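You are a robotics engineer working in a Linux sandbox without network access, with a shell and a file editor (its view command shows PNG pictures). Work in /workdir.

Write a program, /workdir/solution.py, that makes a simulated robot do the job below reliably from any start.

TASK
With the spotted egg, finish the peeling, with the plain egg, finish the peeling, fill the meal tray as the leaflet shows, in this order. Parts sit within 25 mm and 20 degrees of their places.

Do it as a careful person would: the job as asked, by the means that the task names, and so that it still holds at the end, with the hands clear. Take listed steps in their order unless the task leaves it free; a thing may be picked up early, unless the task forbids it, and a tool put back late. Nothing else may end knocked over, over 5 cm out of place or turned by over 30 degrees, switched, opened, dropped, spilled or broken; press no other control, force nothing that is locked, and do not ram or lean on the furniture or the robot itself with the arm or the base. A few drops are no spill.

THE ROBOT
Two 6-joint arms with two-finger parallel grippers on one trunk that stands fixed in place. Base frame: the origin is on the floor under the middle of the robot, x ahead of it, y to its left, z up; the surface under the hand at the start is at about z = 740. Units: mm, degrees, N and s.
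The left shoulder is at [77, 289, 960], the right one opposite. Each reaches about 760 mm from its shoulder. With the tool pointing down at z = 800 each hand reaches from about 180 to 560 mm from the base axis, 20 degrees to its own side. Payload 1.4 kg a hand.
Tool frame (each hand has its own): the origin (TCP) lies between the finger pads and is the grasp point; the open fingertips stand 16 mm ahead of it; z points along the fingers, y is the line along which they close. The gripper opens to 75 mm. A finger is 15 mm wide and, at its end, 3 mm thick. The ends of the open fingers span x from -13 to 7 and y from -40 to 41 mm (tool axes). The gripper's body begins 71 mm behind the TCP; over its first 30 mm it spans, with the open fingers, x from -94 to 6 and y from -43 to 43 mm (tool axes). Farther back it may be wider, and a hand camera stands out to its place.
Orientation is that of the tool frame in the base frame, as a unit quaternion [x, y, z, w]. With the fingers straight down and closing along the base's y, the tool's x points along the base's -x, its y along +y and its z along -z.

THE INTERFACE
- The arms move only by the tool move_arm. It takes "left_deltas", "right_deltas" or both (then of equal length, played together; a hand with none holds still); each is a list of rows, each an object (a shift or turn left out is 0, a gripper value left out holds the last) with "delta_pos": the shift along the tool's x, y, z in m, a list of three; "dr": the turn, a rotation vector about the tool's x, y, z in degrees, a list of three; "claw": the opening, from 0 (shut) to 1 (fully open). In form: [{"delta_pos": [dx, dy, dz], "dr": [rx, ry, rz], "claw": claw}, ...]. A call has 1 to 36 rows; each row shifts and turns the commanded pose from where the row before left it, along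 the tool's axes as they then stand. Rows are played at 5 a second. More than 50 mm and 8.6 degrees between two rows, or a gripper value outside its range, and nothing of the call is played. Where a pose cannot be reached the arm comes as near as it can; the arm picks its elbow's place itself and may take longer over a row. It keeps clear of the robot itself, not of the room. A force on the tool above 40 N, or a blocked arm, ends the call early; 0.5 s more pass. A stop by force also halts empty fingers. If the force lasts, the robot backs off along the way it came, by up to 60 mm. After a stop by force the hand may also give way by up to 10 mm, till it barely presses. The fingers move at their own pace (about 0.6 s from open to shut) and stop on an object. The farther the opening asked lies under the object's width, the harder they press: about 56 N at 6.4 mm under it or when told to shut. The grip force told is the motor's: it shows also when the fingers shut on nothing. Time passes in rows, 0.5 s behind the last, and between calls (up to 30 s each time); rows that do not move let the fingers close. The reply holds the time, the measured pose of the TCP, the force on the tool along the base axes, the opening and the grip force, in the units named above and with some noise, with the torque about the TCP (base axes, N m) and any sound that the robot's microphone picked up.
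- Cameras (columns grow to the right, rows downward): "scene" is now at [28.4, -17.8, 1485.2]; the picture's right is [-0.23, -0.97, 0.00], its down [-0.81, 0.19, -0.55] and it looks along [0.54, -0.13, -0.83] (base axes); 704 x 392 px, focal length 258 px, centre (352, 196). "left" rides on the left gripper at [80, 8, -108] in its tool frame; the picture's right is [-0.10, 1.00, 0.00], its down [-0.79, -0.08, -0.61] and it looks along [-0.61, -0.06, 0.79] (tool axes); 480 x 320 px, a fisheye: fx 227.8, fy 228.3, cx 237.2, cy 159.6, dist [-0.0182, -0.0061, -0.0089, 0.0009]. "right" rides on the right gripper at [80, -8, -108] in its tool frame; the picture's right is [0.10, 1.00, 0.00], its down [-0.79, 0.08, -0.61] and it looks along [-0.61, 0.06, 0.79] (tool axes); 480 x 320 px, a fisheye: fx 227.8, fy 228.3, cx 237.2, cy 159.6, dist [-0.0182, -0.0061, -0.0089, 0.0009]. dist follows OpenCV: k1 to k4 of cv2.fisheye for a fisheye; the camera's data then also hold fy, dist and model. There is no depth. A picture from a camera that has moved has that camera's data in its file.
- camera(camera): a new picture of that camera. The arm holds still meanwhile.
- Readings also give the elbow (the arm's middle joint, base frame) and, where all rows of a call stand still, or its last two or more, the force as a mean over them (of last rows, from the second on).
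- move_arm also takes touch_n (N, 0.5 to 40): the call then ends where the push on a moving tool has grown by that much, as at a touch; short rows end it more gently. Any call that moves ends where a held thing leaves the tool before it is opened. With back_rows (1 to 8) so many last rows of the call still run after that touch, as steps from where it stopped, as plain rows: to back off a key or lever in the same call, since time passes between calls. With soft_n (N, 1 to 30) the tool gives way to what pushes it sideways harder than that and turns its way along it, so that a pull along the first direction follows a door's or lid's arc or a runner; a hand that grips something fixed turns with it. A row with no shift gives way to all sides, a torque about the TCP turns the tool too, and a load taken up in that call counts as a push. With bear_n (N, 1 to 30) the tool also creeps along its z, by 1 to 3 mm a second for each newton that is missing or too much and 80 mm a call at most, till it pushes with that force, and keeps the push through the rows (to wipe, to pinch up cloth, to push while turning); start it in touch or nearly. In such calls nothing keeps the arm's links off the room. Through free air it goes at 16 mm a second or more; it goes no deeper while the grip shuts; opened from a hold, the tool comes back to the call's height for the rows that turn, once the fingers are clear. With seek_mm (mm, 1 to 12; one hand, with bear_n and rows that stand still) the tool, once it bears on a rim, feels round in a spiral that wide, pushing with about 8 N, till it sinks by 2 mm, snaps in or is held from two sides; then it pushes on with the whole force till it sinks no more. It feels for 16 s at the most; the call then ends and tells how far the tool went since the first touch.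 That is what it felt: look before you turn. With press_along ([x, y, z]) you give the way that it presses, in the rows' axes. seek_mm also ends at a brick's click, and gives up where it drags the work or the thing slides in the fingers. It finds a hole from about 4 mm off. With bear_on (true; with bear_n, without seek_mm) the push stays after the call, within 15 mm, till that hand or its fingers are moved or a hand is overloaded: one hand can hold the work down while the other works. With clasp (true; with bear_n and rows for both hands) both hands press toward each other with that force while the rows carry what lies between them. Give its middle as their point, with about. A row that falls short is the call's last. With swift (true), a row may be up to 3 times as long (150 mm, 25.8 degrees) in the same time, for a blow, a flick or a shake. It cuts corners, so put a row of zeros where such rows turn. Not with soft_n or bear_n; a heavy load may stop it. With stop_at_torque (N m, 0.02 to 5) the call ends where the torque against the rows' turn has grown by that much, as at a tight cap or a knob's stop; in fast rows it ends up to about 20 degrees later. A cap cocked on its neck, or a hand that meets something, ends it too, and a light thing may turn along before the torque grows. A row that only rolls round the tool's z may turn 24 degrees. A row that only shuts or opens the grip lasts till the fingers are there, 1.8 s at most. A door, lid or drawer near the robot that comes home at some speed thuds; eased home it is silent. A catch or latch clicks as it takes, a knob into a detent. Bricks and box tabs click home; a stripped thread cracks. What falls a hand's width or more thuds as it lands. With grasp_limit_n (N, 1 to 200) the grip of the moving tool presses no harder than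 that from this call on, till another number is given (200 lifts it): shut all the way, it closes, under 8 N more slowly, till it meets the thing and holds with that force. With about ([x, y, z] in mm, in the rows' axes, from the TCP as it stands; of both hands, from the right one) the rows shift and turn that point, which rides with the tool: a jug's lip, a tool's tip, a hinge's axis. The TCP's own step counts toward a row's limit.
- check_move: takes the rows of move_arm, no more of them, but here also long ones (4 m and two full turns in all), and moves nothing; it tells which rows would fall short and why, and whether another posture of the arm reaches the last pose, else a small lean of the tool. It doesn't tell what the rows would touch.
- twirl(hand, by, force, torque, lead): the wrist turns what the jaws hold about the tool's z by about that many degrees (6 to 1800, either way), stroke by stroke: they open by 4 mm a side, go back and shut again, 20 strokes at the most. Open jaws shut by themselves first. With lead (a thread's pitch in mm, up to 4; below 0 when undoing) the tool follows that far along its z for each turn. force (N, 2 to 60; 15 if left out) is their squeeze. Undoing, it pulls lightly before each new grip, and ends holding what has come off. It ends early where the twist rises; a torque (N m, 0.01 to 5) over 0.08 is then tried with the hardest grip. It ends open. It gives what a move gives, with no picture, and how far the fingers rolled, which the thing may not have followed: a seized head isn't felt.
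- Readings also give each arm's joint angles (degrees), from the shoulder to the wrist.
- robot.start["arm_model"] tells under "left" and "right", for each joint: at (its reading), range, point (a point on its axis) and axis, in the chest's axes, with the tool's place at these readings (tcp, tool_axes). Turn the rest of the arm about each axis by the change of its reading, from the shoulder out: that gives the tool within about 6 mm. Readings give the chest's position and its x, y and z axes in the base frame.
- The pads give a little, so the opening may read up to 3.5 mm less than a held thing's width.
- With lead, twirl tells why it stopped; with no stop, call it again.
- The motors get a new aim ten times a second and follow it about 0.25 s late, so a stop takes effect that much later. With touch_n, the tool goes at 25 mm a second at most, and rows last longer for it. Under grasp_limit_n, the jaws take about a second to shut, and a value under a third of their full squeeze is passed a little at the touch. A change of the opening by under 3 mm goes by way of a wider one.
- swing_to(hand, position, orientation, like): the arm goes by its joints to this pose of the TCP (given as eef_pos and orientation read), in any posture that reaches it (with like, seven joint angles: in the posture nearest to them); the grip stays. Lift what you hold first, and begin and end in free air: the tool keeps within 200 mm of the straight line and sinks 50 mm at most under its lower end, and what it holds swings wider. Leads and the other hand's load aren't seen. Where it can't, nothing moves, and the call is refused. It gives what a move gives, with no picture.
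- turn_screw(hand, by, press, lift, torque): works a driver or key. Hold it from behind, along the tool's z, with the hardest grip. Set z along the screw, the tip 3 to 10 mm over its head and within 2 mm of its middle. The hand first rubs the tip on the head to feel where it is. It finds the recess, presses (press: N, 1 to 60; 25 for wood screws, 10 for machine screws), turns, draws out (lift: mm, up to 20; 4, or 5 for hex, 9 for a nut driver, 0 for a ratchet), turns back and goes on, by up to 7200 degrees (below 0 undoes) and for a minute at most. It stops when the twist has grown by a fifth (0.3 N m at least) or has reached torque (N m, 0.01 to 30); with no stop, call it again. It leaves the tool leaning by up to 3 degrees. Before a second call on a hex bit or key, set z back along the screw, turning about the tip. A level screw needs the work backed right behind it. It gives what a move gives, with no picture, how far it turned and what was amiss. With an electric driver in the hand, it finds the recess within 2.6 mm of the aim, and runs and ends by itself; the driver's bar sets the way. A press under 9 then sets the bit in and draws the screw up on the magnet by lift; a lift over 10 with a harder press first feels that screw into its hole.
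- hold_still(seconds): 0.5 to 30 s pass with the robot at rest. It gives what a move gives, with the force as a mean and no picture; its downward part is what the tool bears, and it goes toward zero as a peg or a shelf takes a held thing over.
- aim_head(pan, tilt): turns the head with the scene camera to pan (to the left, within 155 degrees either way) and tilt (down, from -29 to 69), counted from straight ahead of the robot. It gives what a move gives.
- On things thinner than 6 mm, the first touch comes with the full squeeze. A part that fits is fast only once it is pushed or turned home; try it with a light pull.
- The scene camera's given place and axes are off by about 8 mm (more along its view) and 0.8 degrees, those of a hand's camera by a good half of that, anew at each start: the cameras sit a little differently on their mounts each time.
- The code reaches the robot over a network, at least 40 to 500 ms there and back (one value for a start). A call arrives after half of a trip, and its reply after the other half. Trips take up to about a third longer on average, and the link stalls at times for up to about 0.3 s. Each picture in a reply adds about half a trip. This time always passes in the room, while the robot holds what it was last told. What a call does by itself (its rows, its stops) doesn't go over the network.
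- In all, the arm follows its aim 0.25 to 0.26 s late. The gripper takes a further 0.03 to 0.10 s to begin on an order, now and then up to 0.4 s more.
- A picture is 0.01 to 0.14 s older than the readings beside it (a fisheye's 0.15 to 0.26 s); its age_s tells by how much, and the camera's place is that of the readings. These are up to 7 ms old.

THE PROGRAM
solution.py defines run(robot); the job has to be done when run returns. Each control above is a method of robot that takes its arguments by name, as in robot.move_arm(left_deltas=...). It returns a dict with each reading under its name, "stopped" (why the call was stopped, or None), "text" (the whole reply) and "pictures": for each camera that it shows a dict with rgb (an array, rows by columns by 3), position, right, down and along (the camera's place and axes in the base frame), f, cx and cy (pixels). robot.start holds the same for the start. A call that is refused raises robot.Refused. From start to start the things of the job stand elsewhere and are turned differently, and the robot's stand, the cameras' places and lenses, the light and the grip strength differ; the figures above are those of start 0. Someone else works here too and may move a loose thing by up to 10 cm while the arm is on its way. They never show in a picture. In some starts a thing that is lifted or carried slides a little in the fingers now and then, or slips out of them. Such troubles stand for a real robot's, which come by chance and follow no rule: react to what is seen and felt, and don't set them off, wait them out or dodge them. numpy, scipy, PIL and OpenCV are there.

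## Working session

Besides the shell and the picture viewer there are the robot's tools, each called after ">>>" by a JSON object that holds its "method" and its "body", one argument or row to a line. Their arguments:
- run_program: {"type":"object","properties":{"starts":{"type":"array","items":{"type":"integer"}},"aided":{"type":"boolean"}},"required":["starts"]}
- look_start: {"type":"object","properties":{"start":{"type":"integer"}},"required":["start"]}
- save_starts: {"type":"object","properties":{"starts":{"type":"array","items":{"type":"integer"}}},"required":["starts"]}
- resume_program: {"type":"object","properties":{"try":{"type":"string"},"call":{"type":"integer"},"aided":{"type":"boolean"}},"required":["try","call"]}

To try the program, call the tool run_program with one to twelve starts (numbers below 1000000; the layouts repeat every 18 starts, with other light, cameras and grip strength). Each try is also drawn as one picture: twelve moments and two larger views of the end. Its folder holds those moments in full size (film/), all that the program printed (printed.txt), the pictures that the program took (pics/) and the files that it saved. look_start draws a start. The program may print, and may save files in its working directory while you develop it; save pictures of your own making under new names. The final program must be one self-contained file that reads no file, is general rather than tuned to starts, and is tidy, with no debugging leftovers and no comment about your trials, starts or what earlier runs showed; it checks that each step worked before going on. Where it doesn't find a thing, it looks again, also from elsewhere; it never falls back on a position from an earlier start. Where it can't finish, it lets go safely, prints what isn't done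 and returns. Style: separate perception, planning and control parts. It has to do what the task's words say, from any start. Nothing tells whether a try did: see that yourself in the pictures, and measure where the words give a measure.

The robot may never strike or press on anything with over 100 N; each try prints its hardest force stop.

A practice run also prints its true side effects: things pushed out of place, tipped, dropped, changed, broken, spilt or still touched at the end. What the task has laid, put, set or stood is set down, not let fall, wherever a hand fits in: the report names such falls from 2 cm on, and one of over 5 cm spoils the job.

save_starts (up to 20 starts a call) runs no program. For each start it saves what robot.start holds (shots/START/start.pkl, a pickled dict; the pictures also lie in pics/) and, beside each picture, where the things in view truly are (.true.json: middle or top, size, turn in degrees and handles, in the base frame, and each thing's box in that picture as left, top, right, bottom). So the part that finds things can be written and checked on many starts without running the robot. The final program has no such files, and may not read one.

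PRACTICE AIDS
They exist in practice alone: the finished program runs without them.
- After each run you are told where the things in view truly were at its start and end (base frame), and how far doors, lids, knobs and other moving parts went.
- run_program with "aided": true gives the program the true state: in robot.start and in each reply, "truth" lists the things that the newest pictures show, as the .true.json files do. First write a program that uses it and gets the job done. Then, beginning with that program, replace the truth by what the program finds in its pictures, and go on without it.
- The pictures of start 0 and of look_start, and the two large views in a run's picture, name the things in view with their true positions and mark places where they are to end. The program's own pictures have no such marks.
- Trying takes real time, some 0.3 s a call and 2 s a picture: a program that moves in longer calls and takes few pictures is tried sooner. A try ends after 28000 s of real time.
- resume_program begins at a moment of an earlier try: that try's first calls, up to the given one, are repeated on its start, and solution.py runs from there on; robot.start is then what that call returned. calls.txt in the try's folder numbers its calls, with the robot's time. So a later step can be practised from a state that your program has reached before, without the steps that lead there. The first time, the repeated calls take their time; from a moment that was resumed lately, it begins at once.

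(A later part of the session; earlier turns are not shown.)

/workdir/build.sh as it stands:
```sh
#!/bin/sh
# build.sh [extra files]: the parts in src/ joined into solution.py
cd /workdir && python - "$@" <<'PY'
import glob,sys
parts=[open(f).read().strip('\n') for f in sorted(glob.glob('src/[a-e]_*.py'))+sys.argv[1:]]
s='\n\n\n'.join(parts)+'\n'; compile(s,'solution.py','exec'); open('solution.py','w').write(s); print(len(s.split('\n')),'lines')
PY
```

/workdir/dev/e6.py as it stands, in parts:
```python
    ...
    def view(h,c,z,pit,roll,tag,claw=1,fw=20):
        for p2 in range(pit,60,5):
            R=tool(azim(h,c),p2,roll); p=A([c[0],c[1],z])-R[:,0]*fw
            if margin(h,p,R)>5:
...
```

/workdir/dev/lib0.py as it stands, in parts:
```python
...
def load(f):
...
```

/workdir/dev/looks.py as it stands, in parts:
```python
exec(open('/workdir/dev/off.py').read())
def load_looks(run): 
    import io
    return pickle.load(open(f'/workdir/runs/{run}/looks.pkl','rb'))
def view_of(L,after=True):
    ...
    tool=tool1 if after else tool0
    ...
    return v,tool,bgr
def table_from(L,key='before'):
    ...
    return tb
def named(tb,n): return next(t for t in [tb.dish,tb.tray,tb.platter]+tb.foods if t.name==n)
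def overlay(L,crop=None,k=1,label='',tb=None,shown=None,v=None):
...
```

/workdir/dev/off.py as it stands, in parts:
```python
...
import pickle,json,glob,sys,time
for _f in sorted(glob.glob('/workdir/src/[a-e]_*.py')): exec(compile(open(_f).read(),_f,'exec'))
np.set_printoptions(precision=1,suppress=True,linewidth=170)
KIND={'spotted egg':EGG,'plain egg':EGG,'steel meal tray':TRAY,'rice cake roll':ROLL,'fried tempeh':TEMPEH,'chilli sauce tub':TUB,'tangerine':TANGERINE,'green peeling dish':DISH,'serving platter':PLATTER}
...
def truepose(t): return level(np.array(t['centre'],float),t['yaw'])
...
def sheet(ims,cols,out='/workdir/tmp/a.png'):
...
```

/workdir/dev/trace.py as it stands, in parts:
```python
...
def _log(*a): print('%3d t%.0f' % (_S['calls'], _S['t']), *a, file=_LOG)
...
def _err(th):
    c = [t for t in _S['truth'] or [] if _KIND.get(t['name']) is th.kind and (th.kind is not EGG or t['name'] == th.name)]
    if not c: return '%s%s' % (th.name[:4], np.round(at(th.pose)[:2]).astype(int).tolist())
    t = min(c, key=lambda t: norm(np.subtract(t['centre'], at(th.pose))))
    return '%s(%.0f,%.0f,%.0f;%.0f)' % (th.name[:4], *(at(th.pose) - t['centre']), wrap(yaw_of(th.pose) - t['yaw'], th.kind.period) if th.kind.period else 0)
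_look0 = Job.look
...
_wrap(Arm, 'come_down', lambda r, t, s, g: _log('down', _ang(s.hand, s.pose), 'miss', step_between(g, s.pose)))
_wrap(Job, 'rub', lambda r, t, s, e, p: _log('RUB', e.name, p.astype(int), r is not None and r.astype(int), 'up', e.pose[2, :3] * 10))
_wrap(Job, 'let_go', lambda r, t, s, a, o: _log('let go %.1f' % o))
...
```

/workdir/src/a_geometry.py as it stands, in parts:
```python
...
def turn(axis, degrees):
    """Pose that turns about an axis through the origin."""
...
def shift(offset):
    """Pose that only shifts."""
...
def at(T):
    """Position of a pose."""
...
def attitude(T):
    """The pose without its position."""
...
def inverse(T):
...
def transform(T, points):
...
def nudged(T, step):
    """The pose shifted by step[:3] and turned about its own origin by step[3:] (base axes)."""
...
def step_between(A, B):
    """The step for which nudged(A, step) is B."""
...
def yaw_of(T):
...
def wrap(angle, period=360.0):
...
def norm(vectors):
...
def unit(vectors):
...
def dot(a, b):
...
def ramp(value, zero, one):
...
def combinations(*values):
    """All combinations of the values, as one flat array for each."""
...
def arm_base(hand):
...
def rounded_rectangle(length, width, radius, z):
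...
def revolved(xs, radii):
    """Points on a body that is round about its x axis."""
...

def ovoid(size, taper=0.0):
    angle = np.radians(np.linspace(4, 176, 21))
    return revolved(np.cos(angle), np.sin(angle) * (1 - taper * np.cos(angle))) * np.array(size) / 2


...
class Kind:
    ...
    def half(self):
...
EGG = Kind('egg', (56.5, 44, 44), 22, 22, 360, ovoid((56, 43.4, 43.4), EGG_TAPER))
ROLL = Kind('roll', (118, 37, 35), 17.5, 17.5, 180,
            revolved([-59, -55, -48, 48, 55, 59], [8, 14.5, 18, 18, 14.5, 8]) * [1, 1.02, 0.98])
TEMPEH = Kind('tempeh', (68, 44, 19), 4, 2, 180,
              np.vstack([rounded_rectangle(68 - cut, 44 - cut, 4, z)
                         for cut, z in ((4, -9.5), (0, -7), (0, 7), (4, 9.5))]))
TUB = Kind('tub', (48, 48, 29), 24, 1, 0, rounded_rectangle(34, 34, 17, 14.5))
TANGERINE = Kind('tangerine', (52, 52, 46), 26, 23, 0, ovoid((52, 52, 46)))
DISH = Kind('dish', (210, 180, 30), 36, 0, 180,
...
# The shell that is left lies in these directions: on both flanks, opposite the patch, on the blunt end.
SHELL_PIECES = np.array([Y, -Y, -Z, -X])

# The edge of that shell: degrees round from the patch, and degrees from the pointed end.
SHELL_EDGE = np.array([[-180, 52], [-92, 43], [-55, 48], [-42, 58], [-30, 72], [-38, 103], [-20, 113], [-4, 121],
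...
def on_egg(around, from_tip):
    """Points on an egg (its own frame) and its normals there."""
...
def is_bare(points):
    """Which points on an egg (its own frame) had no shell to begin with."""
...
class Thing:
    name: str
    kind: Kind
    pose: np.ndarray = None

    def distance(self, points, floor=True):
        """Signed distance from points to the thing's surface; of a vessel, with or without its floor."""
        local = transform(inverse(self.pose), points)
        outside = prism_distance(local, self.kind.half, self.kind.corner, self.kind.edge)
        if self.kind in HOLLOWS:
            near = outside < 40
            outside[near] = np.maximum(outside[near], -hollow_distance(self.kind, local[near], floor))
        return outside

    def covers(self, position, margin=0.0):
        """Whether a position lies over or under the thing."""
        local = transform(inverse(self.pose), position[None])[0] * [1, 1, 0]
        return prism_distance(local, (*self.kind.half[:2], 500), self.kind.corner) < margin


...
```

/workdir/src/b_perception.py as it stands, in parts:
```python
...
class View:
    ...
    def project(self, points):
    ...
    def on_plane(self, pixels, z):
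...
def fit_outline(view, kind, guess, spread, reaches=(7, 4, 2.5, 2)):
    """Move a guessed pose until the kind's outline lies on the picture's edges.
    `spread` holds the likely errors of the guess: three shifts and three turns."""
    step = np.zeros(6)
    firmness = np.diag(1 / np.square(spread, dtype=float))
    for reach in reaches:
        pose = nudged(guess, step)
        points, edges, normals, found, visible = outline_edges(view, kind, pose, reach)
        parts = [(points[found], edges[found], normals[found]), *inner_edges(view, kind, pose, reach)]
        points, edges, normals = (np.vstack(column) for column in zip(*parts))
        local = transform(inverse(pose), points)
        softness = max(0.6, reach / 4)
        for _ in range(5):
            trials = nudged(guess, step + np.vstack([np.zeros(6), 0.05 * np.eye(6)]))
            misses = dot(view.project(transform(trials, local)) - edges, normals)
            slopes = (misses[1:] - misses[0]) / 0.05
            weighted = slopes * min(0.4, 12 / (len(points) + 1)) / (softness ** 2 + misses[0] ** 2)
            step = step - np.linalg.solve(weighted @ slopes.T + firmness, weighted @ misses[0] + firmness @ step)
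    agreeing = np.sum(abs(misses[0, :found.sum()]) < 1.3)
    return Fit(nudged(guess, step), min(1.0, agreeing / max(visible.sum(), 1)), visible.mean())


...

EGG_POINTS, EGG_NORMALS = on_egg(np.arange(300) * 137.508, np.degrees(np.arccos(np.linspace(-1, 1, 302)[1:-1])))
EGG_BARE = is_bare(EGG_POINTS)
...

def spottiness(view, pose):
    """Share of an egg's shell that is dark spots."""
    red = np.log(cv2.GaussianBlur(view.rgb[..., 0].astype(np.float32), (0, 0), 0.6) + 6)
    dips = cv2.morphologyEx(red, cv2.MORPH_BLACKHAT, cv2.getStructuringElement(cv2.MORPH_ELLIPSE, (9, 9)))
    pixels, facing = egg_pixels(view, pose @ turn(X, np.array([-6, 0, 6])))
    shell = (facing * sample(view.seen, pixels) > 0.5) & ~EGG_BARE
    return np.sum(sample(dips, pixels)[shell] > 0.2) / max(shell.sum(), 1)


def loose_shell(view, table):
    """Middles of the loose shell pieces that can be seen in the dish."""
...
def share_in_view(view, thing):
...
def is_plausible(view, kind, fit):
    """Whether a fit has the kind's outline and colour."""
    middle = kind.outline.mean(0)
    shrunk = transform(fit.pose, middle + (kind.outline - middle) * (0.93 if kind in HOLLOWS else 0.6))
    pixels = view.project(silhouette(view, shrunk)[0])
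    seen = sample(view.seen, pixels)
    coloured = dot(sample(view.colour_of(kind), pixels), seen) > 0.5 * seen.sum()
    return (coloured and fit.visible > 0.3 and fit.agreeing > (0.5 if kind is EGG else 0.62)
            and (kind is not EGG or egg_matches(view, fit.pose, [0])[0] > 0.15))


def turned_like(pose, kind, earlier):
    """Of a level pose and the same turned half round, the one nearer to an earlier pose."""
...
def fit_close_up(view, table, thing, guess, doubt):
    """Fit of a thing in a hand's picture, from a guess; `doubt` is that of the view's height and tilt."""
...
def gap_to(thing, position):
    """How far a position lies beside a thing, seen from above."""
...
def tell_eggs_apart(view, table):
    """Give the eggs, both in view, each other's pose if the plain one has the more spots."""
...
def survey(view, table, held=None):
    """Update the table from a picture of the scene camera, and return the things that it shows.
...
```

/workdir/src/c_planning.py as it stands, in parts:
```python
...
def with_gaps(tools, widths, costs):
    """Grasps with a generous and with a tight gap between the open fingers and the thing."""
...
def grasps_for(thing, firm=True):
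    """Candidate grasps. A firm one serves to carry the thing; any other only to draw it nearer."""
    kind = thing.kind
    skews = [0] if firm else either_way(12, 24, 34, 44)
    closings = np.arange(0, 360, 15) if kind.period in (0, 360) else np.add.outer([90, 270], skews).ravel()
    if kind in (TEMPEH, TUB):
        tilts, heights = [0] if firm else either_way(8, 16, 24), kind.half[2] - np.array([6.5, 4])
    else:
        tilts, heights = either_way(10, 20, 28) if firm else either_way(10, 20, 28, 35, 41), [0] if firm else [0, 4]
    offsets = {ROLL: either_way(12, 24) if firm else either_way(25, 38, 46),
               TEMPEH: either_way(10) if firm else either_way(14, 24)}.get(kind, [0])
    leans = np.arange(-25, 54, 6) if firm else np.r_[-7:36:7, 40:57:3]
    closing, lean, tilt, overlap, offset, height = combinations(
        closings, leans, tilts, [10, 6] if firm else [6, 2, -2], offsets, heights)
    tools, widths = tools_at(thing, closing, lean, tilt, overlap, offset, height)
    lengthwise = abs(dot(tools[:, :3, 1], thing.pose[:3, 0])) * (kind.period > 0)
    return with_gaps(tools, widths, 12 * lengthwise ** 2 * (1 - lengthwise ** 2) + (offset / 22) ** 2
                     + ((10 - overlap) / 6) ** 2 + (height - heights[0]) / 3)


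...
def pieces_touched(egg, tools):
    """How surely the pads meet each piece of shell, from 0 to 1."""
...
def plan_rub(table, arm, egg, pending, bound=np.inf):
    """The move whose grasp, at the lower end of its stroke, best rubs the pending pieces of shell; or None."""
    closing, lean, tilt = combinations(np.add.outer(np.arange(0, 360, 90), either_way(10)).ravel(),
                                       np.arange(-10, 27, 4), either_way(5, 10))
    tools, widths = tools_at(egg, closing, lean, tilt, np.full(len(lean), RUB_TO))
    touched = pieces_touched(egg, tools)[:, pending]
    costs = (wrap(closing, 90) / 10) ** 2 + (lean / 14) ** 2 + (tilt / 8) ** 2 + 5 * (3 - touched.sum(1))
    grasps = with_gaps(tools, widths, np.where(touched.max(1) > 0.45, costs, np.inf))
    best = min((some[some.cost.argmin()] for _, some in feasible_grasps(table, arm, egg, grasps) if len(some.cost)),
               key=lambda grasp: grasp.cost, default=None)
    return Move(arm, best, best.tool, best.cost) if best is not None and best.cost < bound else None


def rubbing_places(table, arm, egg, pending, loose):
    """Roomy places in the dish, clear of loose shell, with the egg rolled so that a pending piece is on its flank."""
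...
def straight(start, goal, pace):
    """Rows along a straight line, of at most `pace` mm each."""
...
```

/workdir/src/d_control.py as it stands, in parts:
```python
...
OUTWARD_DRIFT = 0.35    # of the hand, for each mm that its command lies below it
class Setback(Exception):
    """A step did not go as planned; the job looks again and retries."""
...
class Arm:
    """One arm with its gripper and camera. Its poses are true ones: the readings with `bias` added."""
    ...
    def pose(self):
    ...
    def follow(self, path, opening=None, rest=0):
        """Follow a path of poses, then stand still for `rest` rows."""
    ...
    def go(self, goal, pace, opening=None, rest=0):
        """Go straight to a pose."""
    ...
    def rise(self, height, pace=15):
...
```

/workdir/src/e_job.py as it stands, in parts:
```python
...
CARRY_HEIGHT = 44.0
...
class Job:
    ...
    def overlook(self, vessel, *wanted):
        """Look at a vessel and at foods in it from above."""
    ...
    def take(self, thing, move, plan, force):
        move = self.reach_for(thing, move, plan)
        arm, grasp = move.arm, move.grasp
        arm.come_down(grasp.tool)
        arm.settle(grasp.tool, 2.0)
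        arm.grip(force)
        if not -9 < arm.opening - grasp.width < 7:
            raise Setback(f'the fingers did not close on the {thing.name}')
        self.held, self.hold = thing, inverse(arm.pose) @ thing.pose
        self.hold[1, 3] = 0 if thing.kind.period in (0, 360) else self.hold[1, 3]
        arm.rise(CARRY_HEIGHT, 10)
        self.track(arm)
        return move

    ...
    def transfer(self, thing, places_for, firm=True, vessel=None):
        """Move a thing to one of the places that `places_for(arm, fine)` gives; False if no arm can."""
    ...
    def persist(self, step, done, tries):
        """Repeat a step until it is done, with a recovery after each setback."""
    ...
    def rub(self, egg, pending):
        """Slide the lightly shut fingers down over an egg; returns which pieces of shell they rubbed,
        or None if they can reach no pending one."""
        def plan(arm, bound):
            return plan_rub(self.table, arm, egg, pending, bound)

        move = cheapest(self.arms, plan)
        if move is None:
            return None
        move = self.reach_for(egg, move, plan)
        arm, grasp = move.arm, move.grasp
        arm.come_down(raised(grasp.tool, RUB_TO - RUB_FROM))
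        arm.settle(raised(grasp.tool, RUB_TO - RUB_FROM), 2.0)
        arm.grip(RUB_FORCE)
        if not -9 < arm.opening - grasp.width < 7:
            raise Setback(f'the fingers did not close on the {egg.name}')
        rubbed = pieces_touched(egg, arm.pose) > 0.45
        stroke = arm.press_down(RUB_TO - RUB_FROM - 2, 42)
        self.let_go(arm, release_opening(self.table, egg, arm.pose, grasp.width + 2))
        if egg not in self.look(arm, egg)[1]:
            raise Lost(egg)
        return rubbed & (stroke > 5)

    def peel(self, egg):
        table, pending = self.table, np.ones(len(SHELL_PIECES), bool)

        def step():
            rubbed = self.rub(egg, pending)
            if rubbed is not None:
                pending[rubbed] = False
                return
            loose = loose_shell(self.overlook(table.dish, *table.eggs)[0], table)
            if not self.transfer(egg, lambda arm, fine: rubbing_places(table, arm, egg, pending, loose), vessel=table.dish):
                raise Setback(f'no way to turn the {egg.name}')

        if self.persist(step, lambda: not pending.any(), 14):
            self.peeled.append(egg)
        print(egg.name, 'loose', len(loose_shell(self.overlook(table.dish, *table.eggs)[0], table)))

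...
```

```bash
cd /workdir && for r in 016_start5 016_start0; do echo == $r; grep -B7 -A3 '>>' runs/$r/trace.txt | cut -c1-210; grep -E "grip|pressed|RUB|SERVED|loose" runs/$r/trace.txt | grep -v False | sed -E 's/^ *[0-9]+ t[0-9]+ //; s/[lr]\[[0-9]+, -?[0-9]+, ([0-9]+)\]\(r[0-9]+/z\1(/; s/opening/op/; s/force/F/; s/\[\[.*//' | tr '\n' '|' | cut -c1-2600; echo; done
```

```text
== 016_start5
232 t446 look#43 l[524, 240, 821](r467 c20 l1 t0) bias [-2.4  0.4  2.3] dish(-3,-1,0;3) plai(-1,0,0;4) spot(-3,1,0;9) cpu1.3
232 t446 RUB plain egg [1 1 1 1] [1 1 0 0] up [-0.6 -3.2  9.5]
232 t446 plan cpu0.2 11.5 l[530, 243, 767](r473 c-69 l2 t0) -> l[530, 243, 767](r473 c-69 l2 t0) gap8
234 t453 look#44 l[531, 248, 817](r473 c-69 l1 t0) bias [-3.4  0.3  1.9] dish(-4,1,0;3) tray(15,-1,0;4) plai(-1,1,0;5) spot(-7,1,0;-2) cpu1.7
237 t457 look#45 l[531, 242, 803](r474 c-69 l2 t0) bias [-2.6  0.3  1.8] dish(-4,0,0;3) tray(14,-3,0;4) plai(-2,-0,0;5) spot(-7,0,0;-1) cpu1.6
239 t461 down l[529, 243, 776](r472 c-69 l2 t0) miss [ 0.8  0.3 -0.9 -0.2 -0.1 -0.2]
241 t464 grip 4 l[529, 242, 776](r472 c-69 l2 t0) opening 55.9 force 7.8
244 t468    >> ['stopped in row 1 (left hand): the held thing left the tool; the commanded pose is now the measured one']
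244 t468 SETBACK the left arm stopped: stopped in row 1 (left hand): the held thing left the tool; the commanded pose is now the measured one
247 t472 let go 65.5
247 t472 plan cpu0.3 10.1 l[529, 243, 767](r472 c-69 l2 t0) -> l[529, 243, 767](r472 c-69 l2 t0) gap8
grip 4 z774( c-18 l1 t0) op 43.3 F 6.7|pressed 9.8 z765( c-17 l2 t0) op 46.8|RUB spotted egg [1 1 1 1] [1 1 0 0] up [-0.6 -3.4  9.4]|grip 4 z775( c72 l1 t0) op 55.9 F 6.4|pressed 14.4 z761( c72 l1 t0) op 55.9|RUB spotted egg [0 0 1 1] [0 0 0 1] up [-0.5 -6.4  7.7]|loose 2 |SETBACK no way to grip the spotted egg|loose 2 |grip 8 z770( c68 l22 t0) op 56.7 F 9.6|loose 2 |loose 3 |grip 8 z773( c-61 l-13 t0) op 57.3 F 6.6|grip 4 z774( c0 l1 t0) op 43.6 F 5.8|pressed 9.9 z765( c0 l2 t0) op 45.2|loose 2 |grip 8 z768( c-64 l5 t0) op 53.9 F 6.2|grip 4 z778( c-4 l2 t0) op 43.5 F 4.1|pressed 10.6 z769( c-3 l3 t0) op 43.2|RUB spotted egg [0 0 1 0] [0 0 1 0] up [-0.2 -9.9  1.6]|loose 3 |grip 4 z774( c21 l1 t0) op 43.5 F 7.0|pressed 9.5 z765( c21 l2 t0) op 45.6|RUB plain egg [1 1 1 1] [1 1 0 0] up [-0.6 -3.2  9.5]|grip 4 z776( c-69 l2 t0) op 55.9 F 7.8|grip 4 z776( c-71 l1 t0) op 56.5 F 3.4|pressed 15.9 z760( c-71 l0 t0) op 34.6|SETBACK no way to grip the plain egg|loose 4 |grip 8 z773( c79 l10 t0) op 43.4 F 8.4|grip 4 z776( c5 l1 t-5) op 43.9 F 5.0|pressed 11.6 z764( c5 l2 t-5) op 44.8|RUB plain egg [0 0 1 1] [0 0 1 0] up [0.1 8.6 5.1]|grip 4 z775( c-89 l1 t0) op 56.0 F 5.9|pressed 9.6 z765( c-89 l1 t0) op 54.5|RUB plain egg [0 0 0 1] [0 0 0 1] up [-0.3  9.8  1.8]|loose 6 |grip 8 z768( c-86 l4 t0) op 55.6 F 5.2|SERVED spotted egg [-1.6  5.1 -5.2]|grip 8 z774( c-92 l4 t-10) op 55.3 F 6.1|SERVED plain egg [ 0.  -0.5  0. ]|grip 30 z774( c-89 l7 t20) op 35.2 F 32.0|grip 15 z769( c-90 l-1 t0) op 36.6 F 14.0|SERVED first roll [-4.1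  0.2 -0.4]|SERVED second roll [ 279.5 -319.2  171.6]|grip 15 z763( c-64 l4 t0) op 43.7 F 15.2|SERVED tempeh [0.2 1.3 1.1]|grip 15 z765( c33 l10 t0) op 46.3 F 9.6|SERVED tub [ -0.9   1.2 165.1]|SERVED tangerine [ -18.6 -168.5   80.7]|

== 016_start0
130 t252 look#24 l[529, 136, 817](r497 c25 l6 t0) bias [-2.   1.   1.4] dish(-0,-2,0;-1) plai(-1,-2,0;-1) spot(5,-0,-1;3) cpu1.8
130 t252 RUB plain egg [1 1 1 1] [1 1 0 0] up [-0.5 -3.5  9.4]
130 t252 plan cpu0.2 11.5 l[532, 140, 767](r498 c-65 l2 t0) -> l[532, 140, 767](r498 c-65 l2 t0) gap8
132 t258 look#25 l[532, 141, 818](r498 c-64 l1 t0) bias [-2.1  1.1  1. ] dish(-0,-1,0;-2) plai(-1,-3,0;-0) spot(2,-3,-1;4) cpu2.2
134 t262 look#26 l[533, 140, 802](r499 c-64 l2 t0) bias [-1.1  1.1  0.6] dish(0,-1,0;-1) plai(-0,-2,0;2) spot(3,-2,-1;4) cpu2.0
135 t266 down l[530, 140, 776](r496 c-64 l1 t0) miss [-1.9  0.5 -0.5  0.1  0.3 -0.2]
137 t269 grip 4 l[532, 139, 777](r498 c-64 l1 t0) opening 56.2 force 6.5
138 t270    >> ['stopped in row 4 (left hand): the force on the tool passed its limit at 40 N (the readings are from after the stop); the commanded pose is now the measured one']
138 t270 SETBACK the left arm stopped: stopped in row 4 (left hand): the force on the tool passed its limit at 40 N (the readings are from after the stop); the commanded pose is now the measured one
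141 t275 let go 66.9
141 t275 plan cpu0.2 10.4 l[532, 140, 767](r498 c-62 l6 t0) -> l[532, 140, 767](r498 c-62 l6 t0) gap8
grip 4 z773( c-5 l5 t0) op 43.5 F 3.6|pressed 8.9 z763( c-5 l6 t0) op 45.4|RUB spotted egg [1 1 1 1] [1 1 0 0] up [-0.5 -3.4  9.4]|grip 4 z778( c84 l2 t0) op 56.0 F 9.0|pressed 3.6 z780( c85 l0 t-8) op 54.1|RUB spotted egg [0 0 1 1] [0 0 0 0] up [ 0.  -0.2 10. ]|grip 4 z780( c105 l-2 t0) op 56.5 F 4.9|pressed 8.3 z771( c106 l-4 t-1) op 56.1|RUB spotted egg [0 0 1 1] [0 0 0 1] up [-0.  -6.3  7.7]|loose 1 |loose 1 |grip 8 z766( c94 l23 t0) op 54.3 F 6.4|grip 4 z776( c-2 l1 t4) op 44.0 F 6.4|pressed 9.9 z767( c-2 l3 t5) op 43.7|RUB spotted egg [0 0 1 0] [0 0 1 0] up [ 0.1 -8.6  5.1]|loose 2 |grip 4 z769( c26 l5 t0) op 43.6 F 6.8|pressed 9.2 z761( c25 l6 t0) op 45.0|RUB plain egg [1 1 1 1] [1 1 0 0] up [-0.5 -3.5  9.4]|grip 4 z777( c-64 l1 t0) op 56.2 F 6.5|grip 4 z775( c-62 l5 t0) op 59.1 F 6.6|pressed 11.1 z764( c-62 l5 t0) op 56.7|RUB plain egg [0 0 1 1] [0 0 0 1] up [-0.3 -6.   8. ]|loose 4 |grip 8 z767( c93 l23 t0) op 55.1 F 7.6|loose 5 |grip 8 z769( c-81 l5 t0) op 55.4 F 8.1|grip 4 z775( c-10 l5 t0) op 43.9 F 5.9|pressed 12.0 z764( c-9 l7 t0) op 44.7|RUB plain egg [0 0 1 0] [0 0 1 0] up [-0.3 -9.9  1.7]|loose 5 |grip 8 z768( c-87 l4 t0) op 55.1 F 11.7|SERVED spotted egg [-1.4  0.8 -0.8]|grip 8 z766( c-83 l4 t0) op 54.5 F 7.2|SERVED plain egg [-2.4  0.3 -8. ]|grip 30 z777( c102 l0 t-28) op 36.1 F 26.3|grip 15 z768( c14 l4 t0) op 36.9 F 15.4|SERVED first roll [ 1.2 -2.7  1.3]|SERVED second roll [ 217.9 -250.5   84.4]|grip 15 z767( c-77 l4 t0) op 43.7 F 10.0|SERVED tempeh [  -0.4    1.8 -179.1]|grip 15 z767( c-10 l4 t0) op 46.3 F 16.9|SERVED tub [-1.5  2.4 15.2]|SERVED tangerine [ -77.9 -353.8   -5.1]|
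```

```bash
cd /workdir && cat > dev/ed.py <<'EOF'
A,B,C,D,E=['/workdir/src/'+n for n in ('a_geometry.py','b_perception.py','c_planning.py','d_control.py','e_job.py')]
def sub(f,a,b,n=1):
    s=open(f).read(); assert s.count(a)>=1,(f,a); open(f,'w').write(s.replace(a,b,n))
def between(f,a,b,new):
    s=open(f).read(); i=s.index(a); j=s.index(b,i+1) if b else len(s); open(f,'w').write(s[:i]+new+s[j:])
EOF
python - <<'EOF'
exec(open('/workdir/dev/ed.py').read())
sub(A,'''def ovoid(size, taper=0.0):
    angle = np.radians(np.linspace(4, 176, 21))
    return revolved(np.cos(angle), np.sin(angle) * (1 - taper * np.cos(angle))) * np.array(size) / 2''','''def ovoid(size, taper=0.0):
    angle = np.radians(np.linspace(4, 176, 21))
    return revolved(np.cos(angle), np.sin(angle) * (1 - taper * np.cos(angle))) * np.array(size) / 2''')
sub(A,"revolved([-59, -55, -48, 48, 55, 59], [8, 14.5, 18, 18, 14.5, 8]) * [1, 1.02, 0.98])",
      "revolved([-58, -56, -52, -47, -41, 41, 47, 52, 56, 58], [7, 11, 15, 17.2, 18, 18, 17.2, 15, 11, 7]) * [1, 0.98, 1.05])")
sub(A,'''rounded_rectangle(68 - cut, 44 - cut, 4, z)
                         for cut, z in ((4, -9.5), (0, -7), (0, 7), (4, 9.5))]))''','''rounded_rectangle(69 - cut, 45 - cut, 6, z)
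                         for cut, z in ((4, -9.5), (0, -7), (0, 6), (4, 8.5))]))''')
sub(A,"rounded_rectangle(34, 34, 17, 14.5))","rounded_rectangle(33.4, 33.4, 16.7, 15))")
sub(A,"ovoid((52, 52, 46))","ovoid((54, 54, 54))")
sub(B,"    agreeing = np.sum(abs(misses[0, :found.sum()]) < 1.3)","    agreeing = np.sum(abs(misses[0, :found.sum()]) < 1 + view.focal[0] / norm(at(guess) - at(view.pose)))")
between(B,"EGG_POINTS, EGG_NORMALS =","def spottiness",'''EGG_POINTS, EGG_NORMALS = on_egg(np.arange(240) * 137.508, np.degrees(np.arccos(np.linspace(-1, 1, 242)[1:-1])))
EGG_BARE = is_bare(EGG_POINTS)
EGG_AREAS = norm(EGG_POINTS / EGG.half ** 2) * EGG.half[1] * 4 / len(EGG_POINTS)


def egg_pixels(view, poses):
    """Pixels of an egg's surface points, and how squarely each faces the camera."""
    points = transform(poses, EGG_POINTS)
    return view.project(points), dot(transform(attitude(poses), EGG_NORMALS), unit(at(view.pose) - points)).clip(0)


def egg_matches(view, poses, offsets):
    """How well an egg's brown and white match the picture, for each pose and each offset in pixels.
    Brown counts most, since loose shell and steel look like the white."""
    evidence = np.stack([2 * view.orange - 1, 1.4 * view.pale - 1 + 0.3 * view.orange]) * view.seen
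    margin = 1 + np.abs(offsets).max()
    evidence = np.pad(evidence, ((0, 0), (2 * margin,) * 2, (2 * margin,) * 2)).astype(np.float32)
    _, height, width = evidence.shape
    pixels, facing = egg_pixels(view, poses)
    pixels = (np.round(pixels).astype(int) + 2 * margin).clip(margin, [width - margin, height - margin])
    cells = (EGG_BARE * height + pixels[..., 1]) * width + pixels[..., 0]
    weights = (facing * EGG_AREAS).astype(np.float32)
    return np.stack([dot(evidence.take(cells + down * width + right), weights) for right, down in offsets], -1)


def fit_egg(view, position, expected, spread):
    """Fit of an egg that lies near a position. The nearer that is to its expected pose,
    the more it is held to the expected attitude."""
    trust = ramp(norm(position - at(expected)), 45, 15)
    yaw, roll = combinations(yaw_of(expected) + np.arange(-180, 180, 15), np.arange(0, 360, 20))
    poses = shift(position) @ turn(Z, yaw) @ turn(X, roll)
    pixel_size = norm(position - at(view.pose)) / view.focal[0]
    offsets = np.round(np.stack(combinations(*[np.arange(-12, 12.1, 3)] * 2), -1) / pixel_size).astype(int)
    matches = egg_matches(view, poses, offsets)

    def likely(poses):
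        alike = np.sum(poses[..., :3, :3] * expected[:3, :3], -2)
        return (0.01 + trust * 0.1) * alike[..., 0] + (0.01 + trust * 0.03) * alike[..., 2]

    scores, fits = matches.max(1) + likely(poses), []
    for _ in range(2):
        best = scores.argmax()
        middle = view.on_plane(view.project(position) + offsets[matches[best].argmax()], position[2])
        fits.append(fit_outline(view, EGG, shift(middle) @ attitude(poses[best]), spread, (5, 3, 2)))
        scores[(abs(wrap(yaw - yaw[best])) < 25) & (abs(wrap(roll - roll[best])) < 45)] = -9
    return max(fits, key=lambda fit: egg_match(view, fit.pose) + 0.2 * fit.agreeing + likely(fit.pose))


def egg_match(view, pose):
    return egg_matches(view, pose, [(0, 0)])[0]


''')
sub(B,"egg_matches(view, fit.pose, [0])[0] > 0.15","egg_match(view, fit.pose) > 0.15")
sub(B,"(0.5 if kind is EGG else 0.62)","(0.45 if kind is EGG else 0.62)")
EOF
cat > dev/replay.py <<'EOF'
# replay.py run... : per-look refit of foods from the truth plus noise; errors in the frame of the nearest vessel
exec(open('/workdir/dev/looks.py').read().split("if __name__")[0])
rng=np.random.default_rng(0); R={}; ims=[]
kinds=sys.argv[1].split(',')
for run in sys.argv[2:]:
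    for i,L in enumerate(load_looks(run)):
        ves=[n for n in L['shown'] if n in('dish','tray','platter')]
        if not ves or L['held'] or not L['truth']: continue
        v,tool,_=view_of(L); tb=table_from(L,'after'); V=named(tb,ves[0]); t=[t for t in L['truth'] if KIND.get(t['name']) is V.kind]
        if not t: continue
        F=V.pose@inverse(turned_like(truepose(t[0]),V.kind,V.pose)); F[2,3]=0
        for th in tb.foods:
            c=[t for t in L['truth'] if KIND.get(t['name']) is th.kind and (th.kind is not EGG or t['name']==th.name)]
            if not c or th.kind.name not in kinds: continue
            t=min(c,key=lambda t:norm(t['centre']-at(th.pose))); T=F@truepose(t)
            if gap_to(Thing('',th.kind,T),at(tool))>60 or share_in_view(v,Thing('',th.kind,T))<.6: continue
            roll=np.degrees(np.arctan2(th.pose[2,1],th.pose[2,2]))
            th.pose=nudged(T@turn(X,roll*(th.kind is EGG)),rng.normal(size=6)*[4,4,0,0,0,8])
            t0=time.time(); f=fit_close_up(v,tb,th,th.pose,(.3,.3)); dt=time.time()-t0
            u=unit((at(T)-at(v.pose))*[1,1,0]); e=at(f.pose)-at(T); dy=wrap(yaw_of(f.pose)-yaw_of(T),th.kind.period or 1e-9)
            ok=is_plausible(v,th.kind,f); R.setdefault(th.kind.name,[]).append((dot(e,u),dot(e,np.cross(Z,u)),dy,f.agreeing,ok,dt))
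            if not ok or norm(e[:2])>5 or abs(dy)>20:
                th.pose=f.pose; ims.append(overlay(L,(th.name,65),1.4,'%s:%d %.2f %d %d'%(run.split('t')[-1],i,f.agreeing,norm(e),dy),tb,[th.name]*int(ok)))
for k,r in R.items():
    r=np.array(r); print(k,len(r),'median',np.median(r,0)[:3],'p90',np.percentile(abs(r[:,:3]),90,0),'agree p5 %.2f ok %.2f t %.2f'%(np.percentile(r[:,3],5),r[:,4].mean(),r[:,5].mean()))
print(len(ims),'bad'); ims and sheet(ims[:28],7)
EOF
python dev/replay.py egg,roll,tub,tempeh,tangerine 016_start5 016_start0
```

```text
egg 184 median [1.2 0.2 0.9] p90 [ 4.3  2.7 15.9] agree p5 0.50 ok 0.97 t 0.20
roll 44 median [0.6 0.3 0. ] p90 [1.4 1.  0.6] agree p5 0.88 ok 1.00 t 0.06
tangerine 22 median [ 1.  -0.4 -0. ] p90 [1.7 0.7 0. ] agree p5 0.88 ok 1.00 t 0.04
tempeh 17 median [ 1.   0.5 -0.1] p90 [2.4 1.7 0.5] agree p5 0.85 ok 1.00 t 0.04
tub 9 median [ 1.1  1.9 -0. ] p90 [2.5 2.4 0. ] agree p5 1.00 ok 1.00 t 0.04
22 bad
```

View /workdir/tmp/a.png

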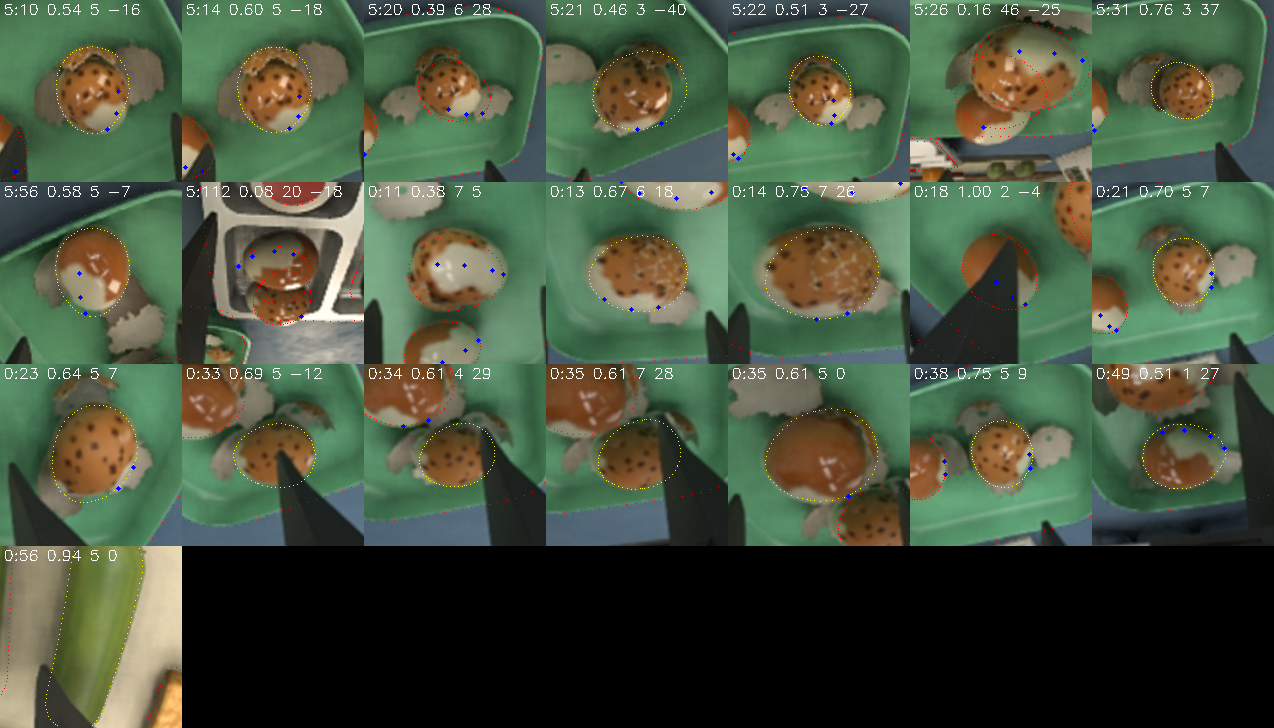

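```bash
cd /workdir && python - <<'EOF'
exec(open('/workdir/dev/ed.py').read())
sub(A,"    pose: np.ndarray = None\n\n    def distance","    pose: np.ndarray = None\n    shed: tuple = ()        # of an egg: the pieces of its shell that lie loose beside it\n\n    def distance")
sub(A,"SHELL_PIECES = np.array([Y, -Y, -Z, -X])\n","SHELL_PIECES = np.array([Y, -Y, -Z, -X])\nCAP = 3\n")
sub(C,"    return with_gaps(tools, widths, 12 * lengthwise ** 2 * (1 - lengthwise ** 2) + (offset / 22) ** 2\n",
"""    pinching = 9 * (CAP in thing.shed) * lengthwise ** 2 + 4 * bool(set(thing.shed) - {CAP}) * (1 - lengthwise ** 2)
    return with_gaps(tools, widths, 12 * lengthwise ** 2 * (1 - lengthwise ** 2) + pinching + (offset / 22) ** 2
""")
sub(C,"+ 5 * (3 - touched.sum(1))","+ 5 * (2 - touched.sum(1))")
sub(E,"        rubbed = pieces_touched(egg, arm.pose) > 0.45\n","        rubbed = np.flatnonzero(pieces_touched(egg, arm.pose) > 0.45)\n        egg.shed += tuple(piece for piece in rubbed if piece in pending)\n")
sub(E,"        return rubbed & (stroke > 5)","        return list(rubbed) if stroke > 5 else []")
between(E,"    def peel(self","        if self.persist(step",'''    def peel(self, egg):
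        table, pending = self.table, list(range(len(SHELL_PIECES)))

        def step():
            due = [piece for piece in pending if piece != CAP] or pending
            rubbed = self.rub(egg, due)
            if rubbed is not None:
                pending[:] = [piece for piece in pending if piece not in rubbed]
                return
            loose = loose_shell(self.overlook(table.dish, *table.eggs)[0], table)
            if not self.transfer(egg, lambda arm, fine: rubbing_places(table, arm, egg, due, loose), vessel=table.dish):
                raise Setback(f'no way to turn the {egg.name}')

''')
sub(E,"lambda: not pending.any()","lambda: not pending")
sub(E,"        arm.rise(CARRY_HEIGHT, 10)\n","        thing.shed = ()\n        arm.rise(CARRY_HEIGHT, 10)\n")
sub('/workdir/dev/trace.py',"p.astype(int), r is not None and r.astype(int), 'up', e.pose[2, :3] * 10","p, r and list(map(int, r)), 'up', e.pose[2, :3] * 10")
sub('/workdir/dev/trace.py',"*(at(th.pose) - t['centre']), wrap(yaw_of(th.pose) - t['yaw'], th.kind.period) if th.kind.period else 0)","*(at(th.pose) - t['centre']), wrap(yaw_of(th.pose) - t['yaw'], th.kind.period) if th.kind.period else 0) + ('~%.0f' % (np.degrees(np.arccos(np.clip(th.pose[2, :3] @ [0, -.375, .927], -1, 1))) - t['tilt']) if th.kind is EGG else '')")
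EOF
cat > dev/peelonly.py <<'EOF'
def _work(self):
    table = self.table
    self.survey([table.dish, table.tray, table.platter, *table.foods])
    view, _ = self.overlook(table.dish, *table.eggs)
    tell_eggs_apart(view, table)
    for egg in table.eggs:
        self.peel(egg)
Job.work = _work
_SHOTS = []
def _press(self, stroke, most):
    start, trim = self.pose, self.trim
    inward = unit((arm_base(self.hand) - at(start)) * [1, 1, 0])
    gone = asked = 0.0
    def shot():
        p = self.robot.camera(camera=self.hand)['pictures'][self.hand]
        _SHOTS.append((_S['calls'], p['rgb'][110:250, 160:320].copy())); _pickle.dump(_SHOTS, open('shots.pkl', 'wb'))
    shot(); F0 = np.array(self.reply[self.hand + '_ft_force'])
    while gone < stroke and asked - gone < most:
        asked += 9 if asked == 0 else 5
        self.go(shift(OUTWARD_DRIFT * (asked - gone - 3) * inward - asked * Z) @ start, 6)
        gone = at(start)[2] - at(self.pose)[2]
        _log('    asked', asked, 'moved', step_between(start, self.pose), 'op', self.opening, self.reply[self.hand + '_grasp_force'], 'F', self.reply[self.hand + '_ft_force'] - F0); shot()
    self.follow(straight(nudged(nudged(self.command, -trim), self.bias), self.pose, 12))
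    return gone
Arm.press_down = _press
EOF
./build.sh dev/trace.py dev/peelonly.py
```

```text
1996 lines
```

>>> {"method": "run_program", "body": {
  "starts": [5,0,6,1],
  "aided": true
}}

```text
start 5: the program ran to its end; ended at 388 s after 273 calls; force stops 0; side effects: none; picture: runs/017_start5/film.png
truly, at the start (base frame, mm): spotted egg middle [540.0, 320.0, 765.0], turned -16.0 degrees; plain egg middle [535.0, 238.0, 765.0], turned 9.0 degrees; steel meal tray middle [398.0, 7.0, 753.0], turned -82.0 degrees; rice cake roll middle [670.0, -275.0, 762.0], turned -90.0 degrees; rice cake roll middle [602.0, -275.0, 762.0], turned -90.0 degrees; fried tempeh middle [377.0, -289.0, 749.0], turned -62.0 degrees; chilli sauce tub middle [512.0, -445.0, 754.0], turned 12.0 degrees; tangerine middle [457.0, -255.0, 767.0], turned -90.0 degrees; green peeling dish middle [540.0, 280.0, 755.0], turned -90.0 degrees; serving platter middle [565.0, -275.0, 747.0], turned -90.0 degrees
truly, at the end (base frame, mm): spotted egg middle [521.0, 250.0, 766.0], turned -38.0 degrees; plain egg middle [518.0, 322.0, 766.0], turned 13.0 degrees; steel meal tray middle [398.0, 7.0, 753.0], turned -82.0 degrees; rice cake roll middle [670.0, -275.0, 762.0], turned -90.0 degrees; rice cake roll middle [602.0, -275.0, 762.0], turned -90.0 degrees; fried tempeh middle [377.0, -289.0, 749.0], turned -62.0 degrees; chilli sauce tub middle [512.0, -445.0, 754.0], turned 12.0 degrees; tangerine middle [457.0, -255.0, 767.0], turned -90.0 degrees; green peeling dish middle [539.0, 280.0, 755.0], turned -90.0 degrees; serving platter middle [565.0, -275.0, 747.0], turned -90.0 degrees
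Setback: no way to grip the spotted egg
spotted egg loose 3
Setback: the left arm stopped: stopped in row 2 (left hand): the held thing left the tool; the commanded pose is now the measured one
plain egg loose 4

start 0: the program ran to its end; ended at 329 s after 230 calls; force stops 0; side effects: none; picture: runs/017_start0/film.png
truly, at the start (base frame, mm): spotted egg middle [540.0, 220.0, 765.0], turned -16.0 degrees; plain egg middle [535.0, 138.0, 765.0], turned 9.0 degrees; steel meal tray middle [449.0, -105.0, 753.0], turned 2.0 degrees; rice cake roll middle [680.0, -426.0, 762.0], turned -93.0 degrees; rice cake roll middle [612.0, -422.0, 762.0], turned -93.0 degrees; fried tempeh middle [542.0, -378.0, 753.0], turned -88.0 degrees; chilli sauce tub middle [338.0, -320.0, 754.0], turned 16.0 degrees; tangerine middle [468.0, -394.0, 767.0], turned -93.0 degrees; green peeling dish middle [540.0, 180.0, 755.0], turned -90.0 degrees; serving platter middle [575.0, -420.0, 747.0], turned -93.0 degrees
truly, at the end (base frame, mm): spotted egg middle [531.0, 239.0, 766.0], turned -5.0 degrees; plain egg middle [502.0, 151.0, 767.0], turned -4.0 degrees; steel meal tray middle [449.0, -105.0, 753.0], turned 2.0 degrees; rice cake roll middle [680.0, -426.0, 762.0], turned -93.0 degrees; rice cake roll middle [612.0, -422.0, 762.0], turned -93.0 degrees; fried tempeh middle [542.0, -378.0, 753.0], turned -88.0 degrees; chilli sauce tub middle [338.0, -320.0, 754.0], turned 16.0 degrees; tangerine middle [468.0, -394.0, 767.0], turned -93.0 degrees; green peeling dish middle [539.0, 188.0, 755.0], turned -90.0 degrees; leaflet middle [803.0, 14.0, 873.0], turned -82.0 degrees; serving platter middle [575.0, -420.0, 747.0], turned -93.0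 degrees
spotted egg loose 2
plain egg loose 2

start 6: the program ran to its end; ended at 312 s after 191 calls; force stops 0; side effects: none; picture: runs/017_start6/film.png
truly, at the start (base frame, mm): spotted egg middle [540.0, 370.0, 765.0], turned -16.0 degrees; plain egg middle [535.0, 288.0, 765.0], turned 9.0 degrees; steel meal tray middle [546.0, 57.0, 753.0], turned 16.0 degrees; rice cake roll middle [697.0, -243.0, 762.0], turned 86.0 degrees; rice cake roll middle [323.0, -267.0, 758.0], turned 111.0 degrees; fried tempeh middle [541.0, -186.0, 753.0], turned -86.0 degrees; chilli sauce tub middle [585.0, -303.0, 758.0], turned 37.0 degrees; tangerine middle [467.0, -204.0, 767.0], turned -91.0 degrees; green peeling dish middle [540.0, 330.0, 755.0], turned -90.0 degrees; serving platter middle [575.0, -227.0, 747.0], turned -91.0 degrees
truly, at the end (base frame, mm): spotted egg middle [524.0, 368.0, 765.0], turned 27.0 degrees; plain egg middle [539.0, 288.0, 766.0], turned 13.0 degrees; steel meal tray middle [546.0, 57.0, 753.0], turned 16.0 degrees; rice cake roll middle [697.0, -243.0, 762.0], turned 86.0 degrees; rice cake roll middle [323.0, -267.0, 758.0], turned 111.0 degrees; fried tempeh middle [541.0, -186.0, 753.0], turned -86.0 degrees; chilli sauce tub middle [585.0, -303.0, 758.0], turned 37.0 degrees; tangerine middle [467.0, -204.0, 767.0], turned -91.0 degrees; green peeling dish middle [541.0, 331.0, 755.0], turned -90.0 degrees
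spotted egg loose 2
plain egg loose 4

start 1: the program ran to its end; ended at 432 s after 257 calls; force stops 0; side effects: none; picture: runs/017_start1/film.png
truly, at the start (base frame, mm): spotted egg middle [540.0, 270.0, 765.0], turned -16.0 degrees; plain egg middle [535.0, 188.0, 765.0], turned 9.0 degrees; steel meal tray middle [435.0, -86.0, 753.0], turned -4.0 degrees; rice cake roll middle [569.0, -483.0, 758.0], turned 22.0 degrees; rice cake roll middle [672.0, -114.0, 758.0], turned 29.0 degrees; fried tempeh middle [586.0, -329.0, 753.0], turned -96.0 degrees; chilli sauce tub middle [525.0, -377.0, 758.0], turned -90.0 degrees; tangerine middle [457.0, -305.0, 767.0], turned -90.0 degrees; green peeling dish middle [540.0, 230.0, 755.0], turned -90.0 degrees; serving platter middle [565.0, -325.0, 747.0], turned -90.0 degrees
truly, at the end (base frame, mm): spotted egg middle [521.0, 279.0, 765.0], turned -26.0 degrees; plain egg middle [522.0, 169.0, 765.0], turned 140.0 degrees; steel meal tray middle [435.0, -86.0, 753.0], turned -4.0 degrees; rice cake roll middle [569.0, -483.0, 758.0], turned 22.0 degrees; rice cake roll middle [672.0, -114.0, 758.0], turned 29.0 degrees; fried tempeh middle [586.0, -329.0, 753.0], turned -96.0 degrees; chilli sauce tub middle [525.0, -377.0, 758.0], turned -90.0 degrees; tangerine middle [457.0, -305.0, 767.0], turned -90.0 degrees; green peeling dish middle [543.0, 211.0, 755.0], turned -88.0 degrees; serving platter middle [565.0, -325.0, 747.0], turned -90.0 degrees
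Setback: the left arm stopped: stopped in row 1 (left hand): the held thing left the tool; the commanded pose is now the measured one
spotted egg loose 3
Setback: no way to grip the plain egg
Setback: the left arm stopped: stopped in row 2 (left hand): the held thing left the tool; the commanded pose is now the measured one
Setback: no way to grip the plain egg
plain egg loose 6
```

```bash
cd /workdir && grep -E "asked|grip|RUB|>>" runs/017_start1/trace.txt | grep -v None | cut -c1-150 | sed -E 's/ t[0-9]+ +/ /; s/ +/ /g' | head -n 48; cat > dev/shots.py <<'EOF'
exec(open('/workdir/dev/off.py').read())
import re
rows=[]
for run in sys.argv[2:]:
    S=pickle.load(open(f'/workdir/runs/{run}/shots.pkl','rb')); Ls=pickle.load(open(f'/workdir/runs/{run}/looks.pkl','rb')); G=[]
    for c,im in S:
        if not G or c-G[-1][-1][0]>3: G.append([])
        G[-1].append((c,im))
    for g in G:
        if len(g)>4: g=[g[0]]+g[-3:]
        ims=[im[...,::-1].copy() for c,im in g]; cv2.putText(ims[0],'%s:%d'%(run.split('t')[-1],g[0][0]),(2,12),0,.45,(255,255,255),1)
        rows+=ims+[ims[0]*0]*(4-len(ims))
sheet(rows,int(sys.argv[1]))
EOF
python dev/shots.py 8 017_start1 017_start0
```

```text
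 16 grip 4 l[535, 271, 772](r476 c-12 l5 t0) opening 43.5 force 5.8
 18 asked 9.0 moved [ 0.1 0.2 -1.5 0.1 -0.2 0.1] op 43.2 6.8 F [0.8 2.3 3.5]
 20 asked 14.0 moved [ 0.3 0. -3.7 0. -0.5 0.2] op 43.3 6.2 F [0.8 0.8 3. ]
 22 asked 19.0 moved [ 0.7 -0.1 -7.6 -0. -0.8 0.3] op 43.7 8.0 F [2.9 0.3 3.8]
 24 asked 24.0 moved [ 0.9 -0.4 -10.1 0.1 -0.9 0.3] op 43.8 5.8 F [-0.3 0.7 3.6]
 30 RUB spotted egg [0, 1, 2] [0, 1] up [-0.7 -3.3 9.4]
 41 grip 8 l[538, 273, 772](r479 c-99 l-19 t0) opening 55.9 force 11.0
 61 grip 4 l[514, 272, 774](r454 c-2 l1 t0) opening 43.8 force 4.5
 63 asked 9.0 moved [ 0.2 0. -3.3 0.1 -0.6 -0. ] op 43.8 5.2 F [ 0.4 -0.2 2.8]
 65 asked 14.0 moved [ 0.1 -0.3 -6.5 0.1 -0.7 -0. ] op 43.8 4.7 F [ 0. -0.3 4.6]
 67 asked 19.0 moved [ 0.1 -0.1 -8.7 0.1 -0.8 -0. ] op 43.9 5.6 F [-0.5 -0.3 5.5]
 73 RUB spotted egg [2] [2] up [-0.7 -9.9 1.3]
 81 grip 4 l[522, 273, 775](r463 c94 l1 t0) opening 56.1 force 6.8
 83 asked 9.0 moved [ 2.3 0.1 -1.1 0. -0.6 -0.2] op 56.0 6.3 F [-1.3 0.1 3.2]
 85 asked 14.0 moved [ 0.7 0.4 -9.2 -0.1 -0.6 -0.2] op 55.6 3.0 F [-0.1 0. -1. ]
 87 >> ['stopped in row 1 (left hand): the held thing left the tool; the commanded pose is now the measured one']
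103 grip 4 l[527, 285, 774](r466 c66 l1 t0) opening 55.6 force 6.9
105 asked 9.0 moved [-0.6 -1.3 -7. -0.1 -0.3 -0. ] op 54.4 4.8 F [ 3.1 -0.7 1. ]
107 asked 14.0 moved [-0.5 -0.9 -7.4 -0.1 -0.3 0.1] op 54.4 4.6 F [ 1.1 -0.4 2.9]
109 asked 19.0 moved [ 0.6 -1.4 -9.8 -0.1 -0.5 0.1] op 54.3 4.3 F [-0.6 -1.1 2.4]
115 RUB spotted egg [3] [3] up [ 0.4 -8.7 5. ]
128 grip 4 l[532, 187, 777](r484 c24 l2 t-4) opening 44.0 force 4.1
130 asked 9.0 moved [-1.5 -0.4 -6.1 -0.1 -0. -0. ] op 44.5 8.0 F [1.1 0.8 3.4]
132 asked 14.0 moved [-2.8 -0.2 -8.9 0. 0. 0. ] op 44.8 5.2 F [1.3 1.6 2.1]
138 RUB plain egg [0, 1, 2] [0, 1] up [-0.5 -8.5 5.3]
140 SETBACK no way to grip the plain egg
155 grip 8 l[530, 198, 769](r480 c-63 l-1 t0) opening 55.6 force 11.7
178 grip 4 l[525, 203, 774](r474 c1 l5 t0) opening 43.8 force 5.7
180 asked 9.0 moved [ 0.2 -0.4 -4.5 -0.2 -0.7 0.1] op 43.8 5.8 F [-1.6 0.4 2.3]
182 asked 14.0 moved [ 0.2 -0.5 -5.9 -0.1 -0.7 -0. ] op 43.7 4.9 F [-0.4 -0.8 2. ]
184 asked 19.0 moved [ 0.6 -0.5 -6.8 -0.1 -0.8 -0. ] op 43.8 5.9 F [ 0.2 -0.5 4.1]
186 asked 24.0 moved [ 0.9 -0.5 -13.2 -0.2 -1.4 -0. ] op 43.6 3.3 F [ 0.5 -0.1 1.8]
192 RUB plain egg [2] [2] up [-0.9 -9.8 -1.8]
200 grip 4 l[532, 203, 776](r482 c90 l2 t0) opening 56.1 force 5.6
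202 asked 9.0 moved [ 1.9 -0.1 -2.7 -0.1 -0.6 0.1] op 55.6 2.4 F [0.3 0.6 1.1]
204 >> ['stopped in row 2 (left hand): the held thing left the tool; the commanded pose is now the measured one']
209 SETBACK no way to grip the plain egg
222 grip 8 l[500, 152, 769](r463 c-47 l10 t0) opening 43.1 force 11.3
243 grip 4 l[513, 170, 775](r471 c70 l2 t0) opening 56.1 force 6.1
245 asked 9.0 moved [-0.8 0. -6.5 0.1 -0.1 -0. ] op 54.3 5.0 F [0.3 0.2 1.5]
247 asked 14.0 moved [ 0. 1.1 -7.8 0. -0.3 0.1] op 54.5 5.2 F [-1.6 1.4 2.7]
249 asked 19.0 moved [ 0. -0.6 -10.2 -0.1 -0.6 -0.1] op 54.2 4.1 F [ 2.9 -0.7 2.2]
255 RUB plain egg [3] [3] up [-0.1 -6.7 7.4]
```

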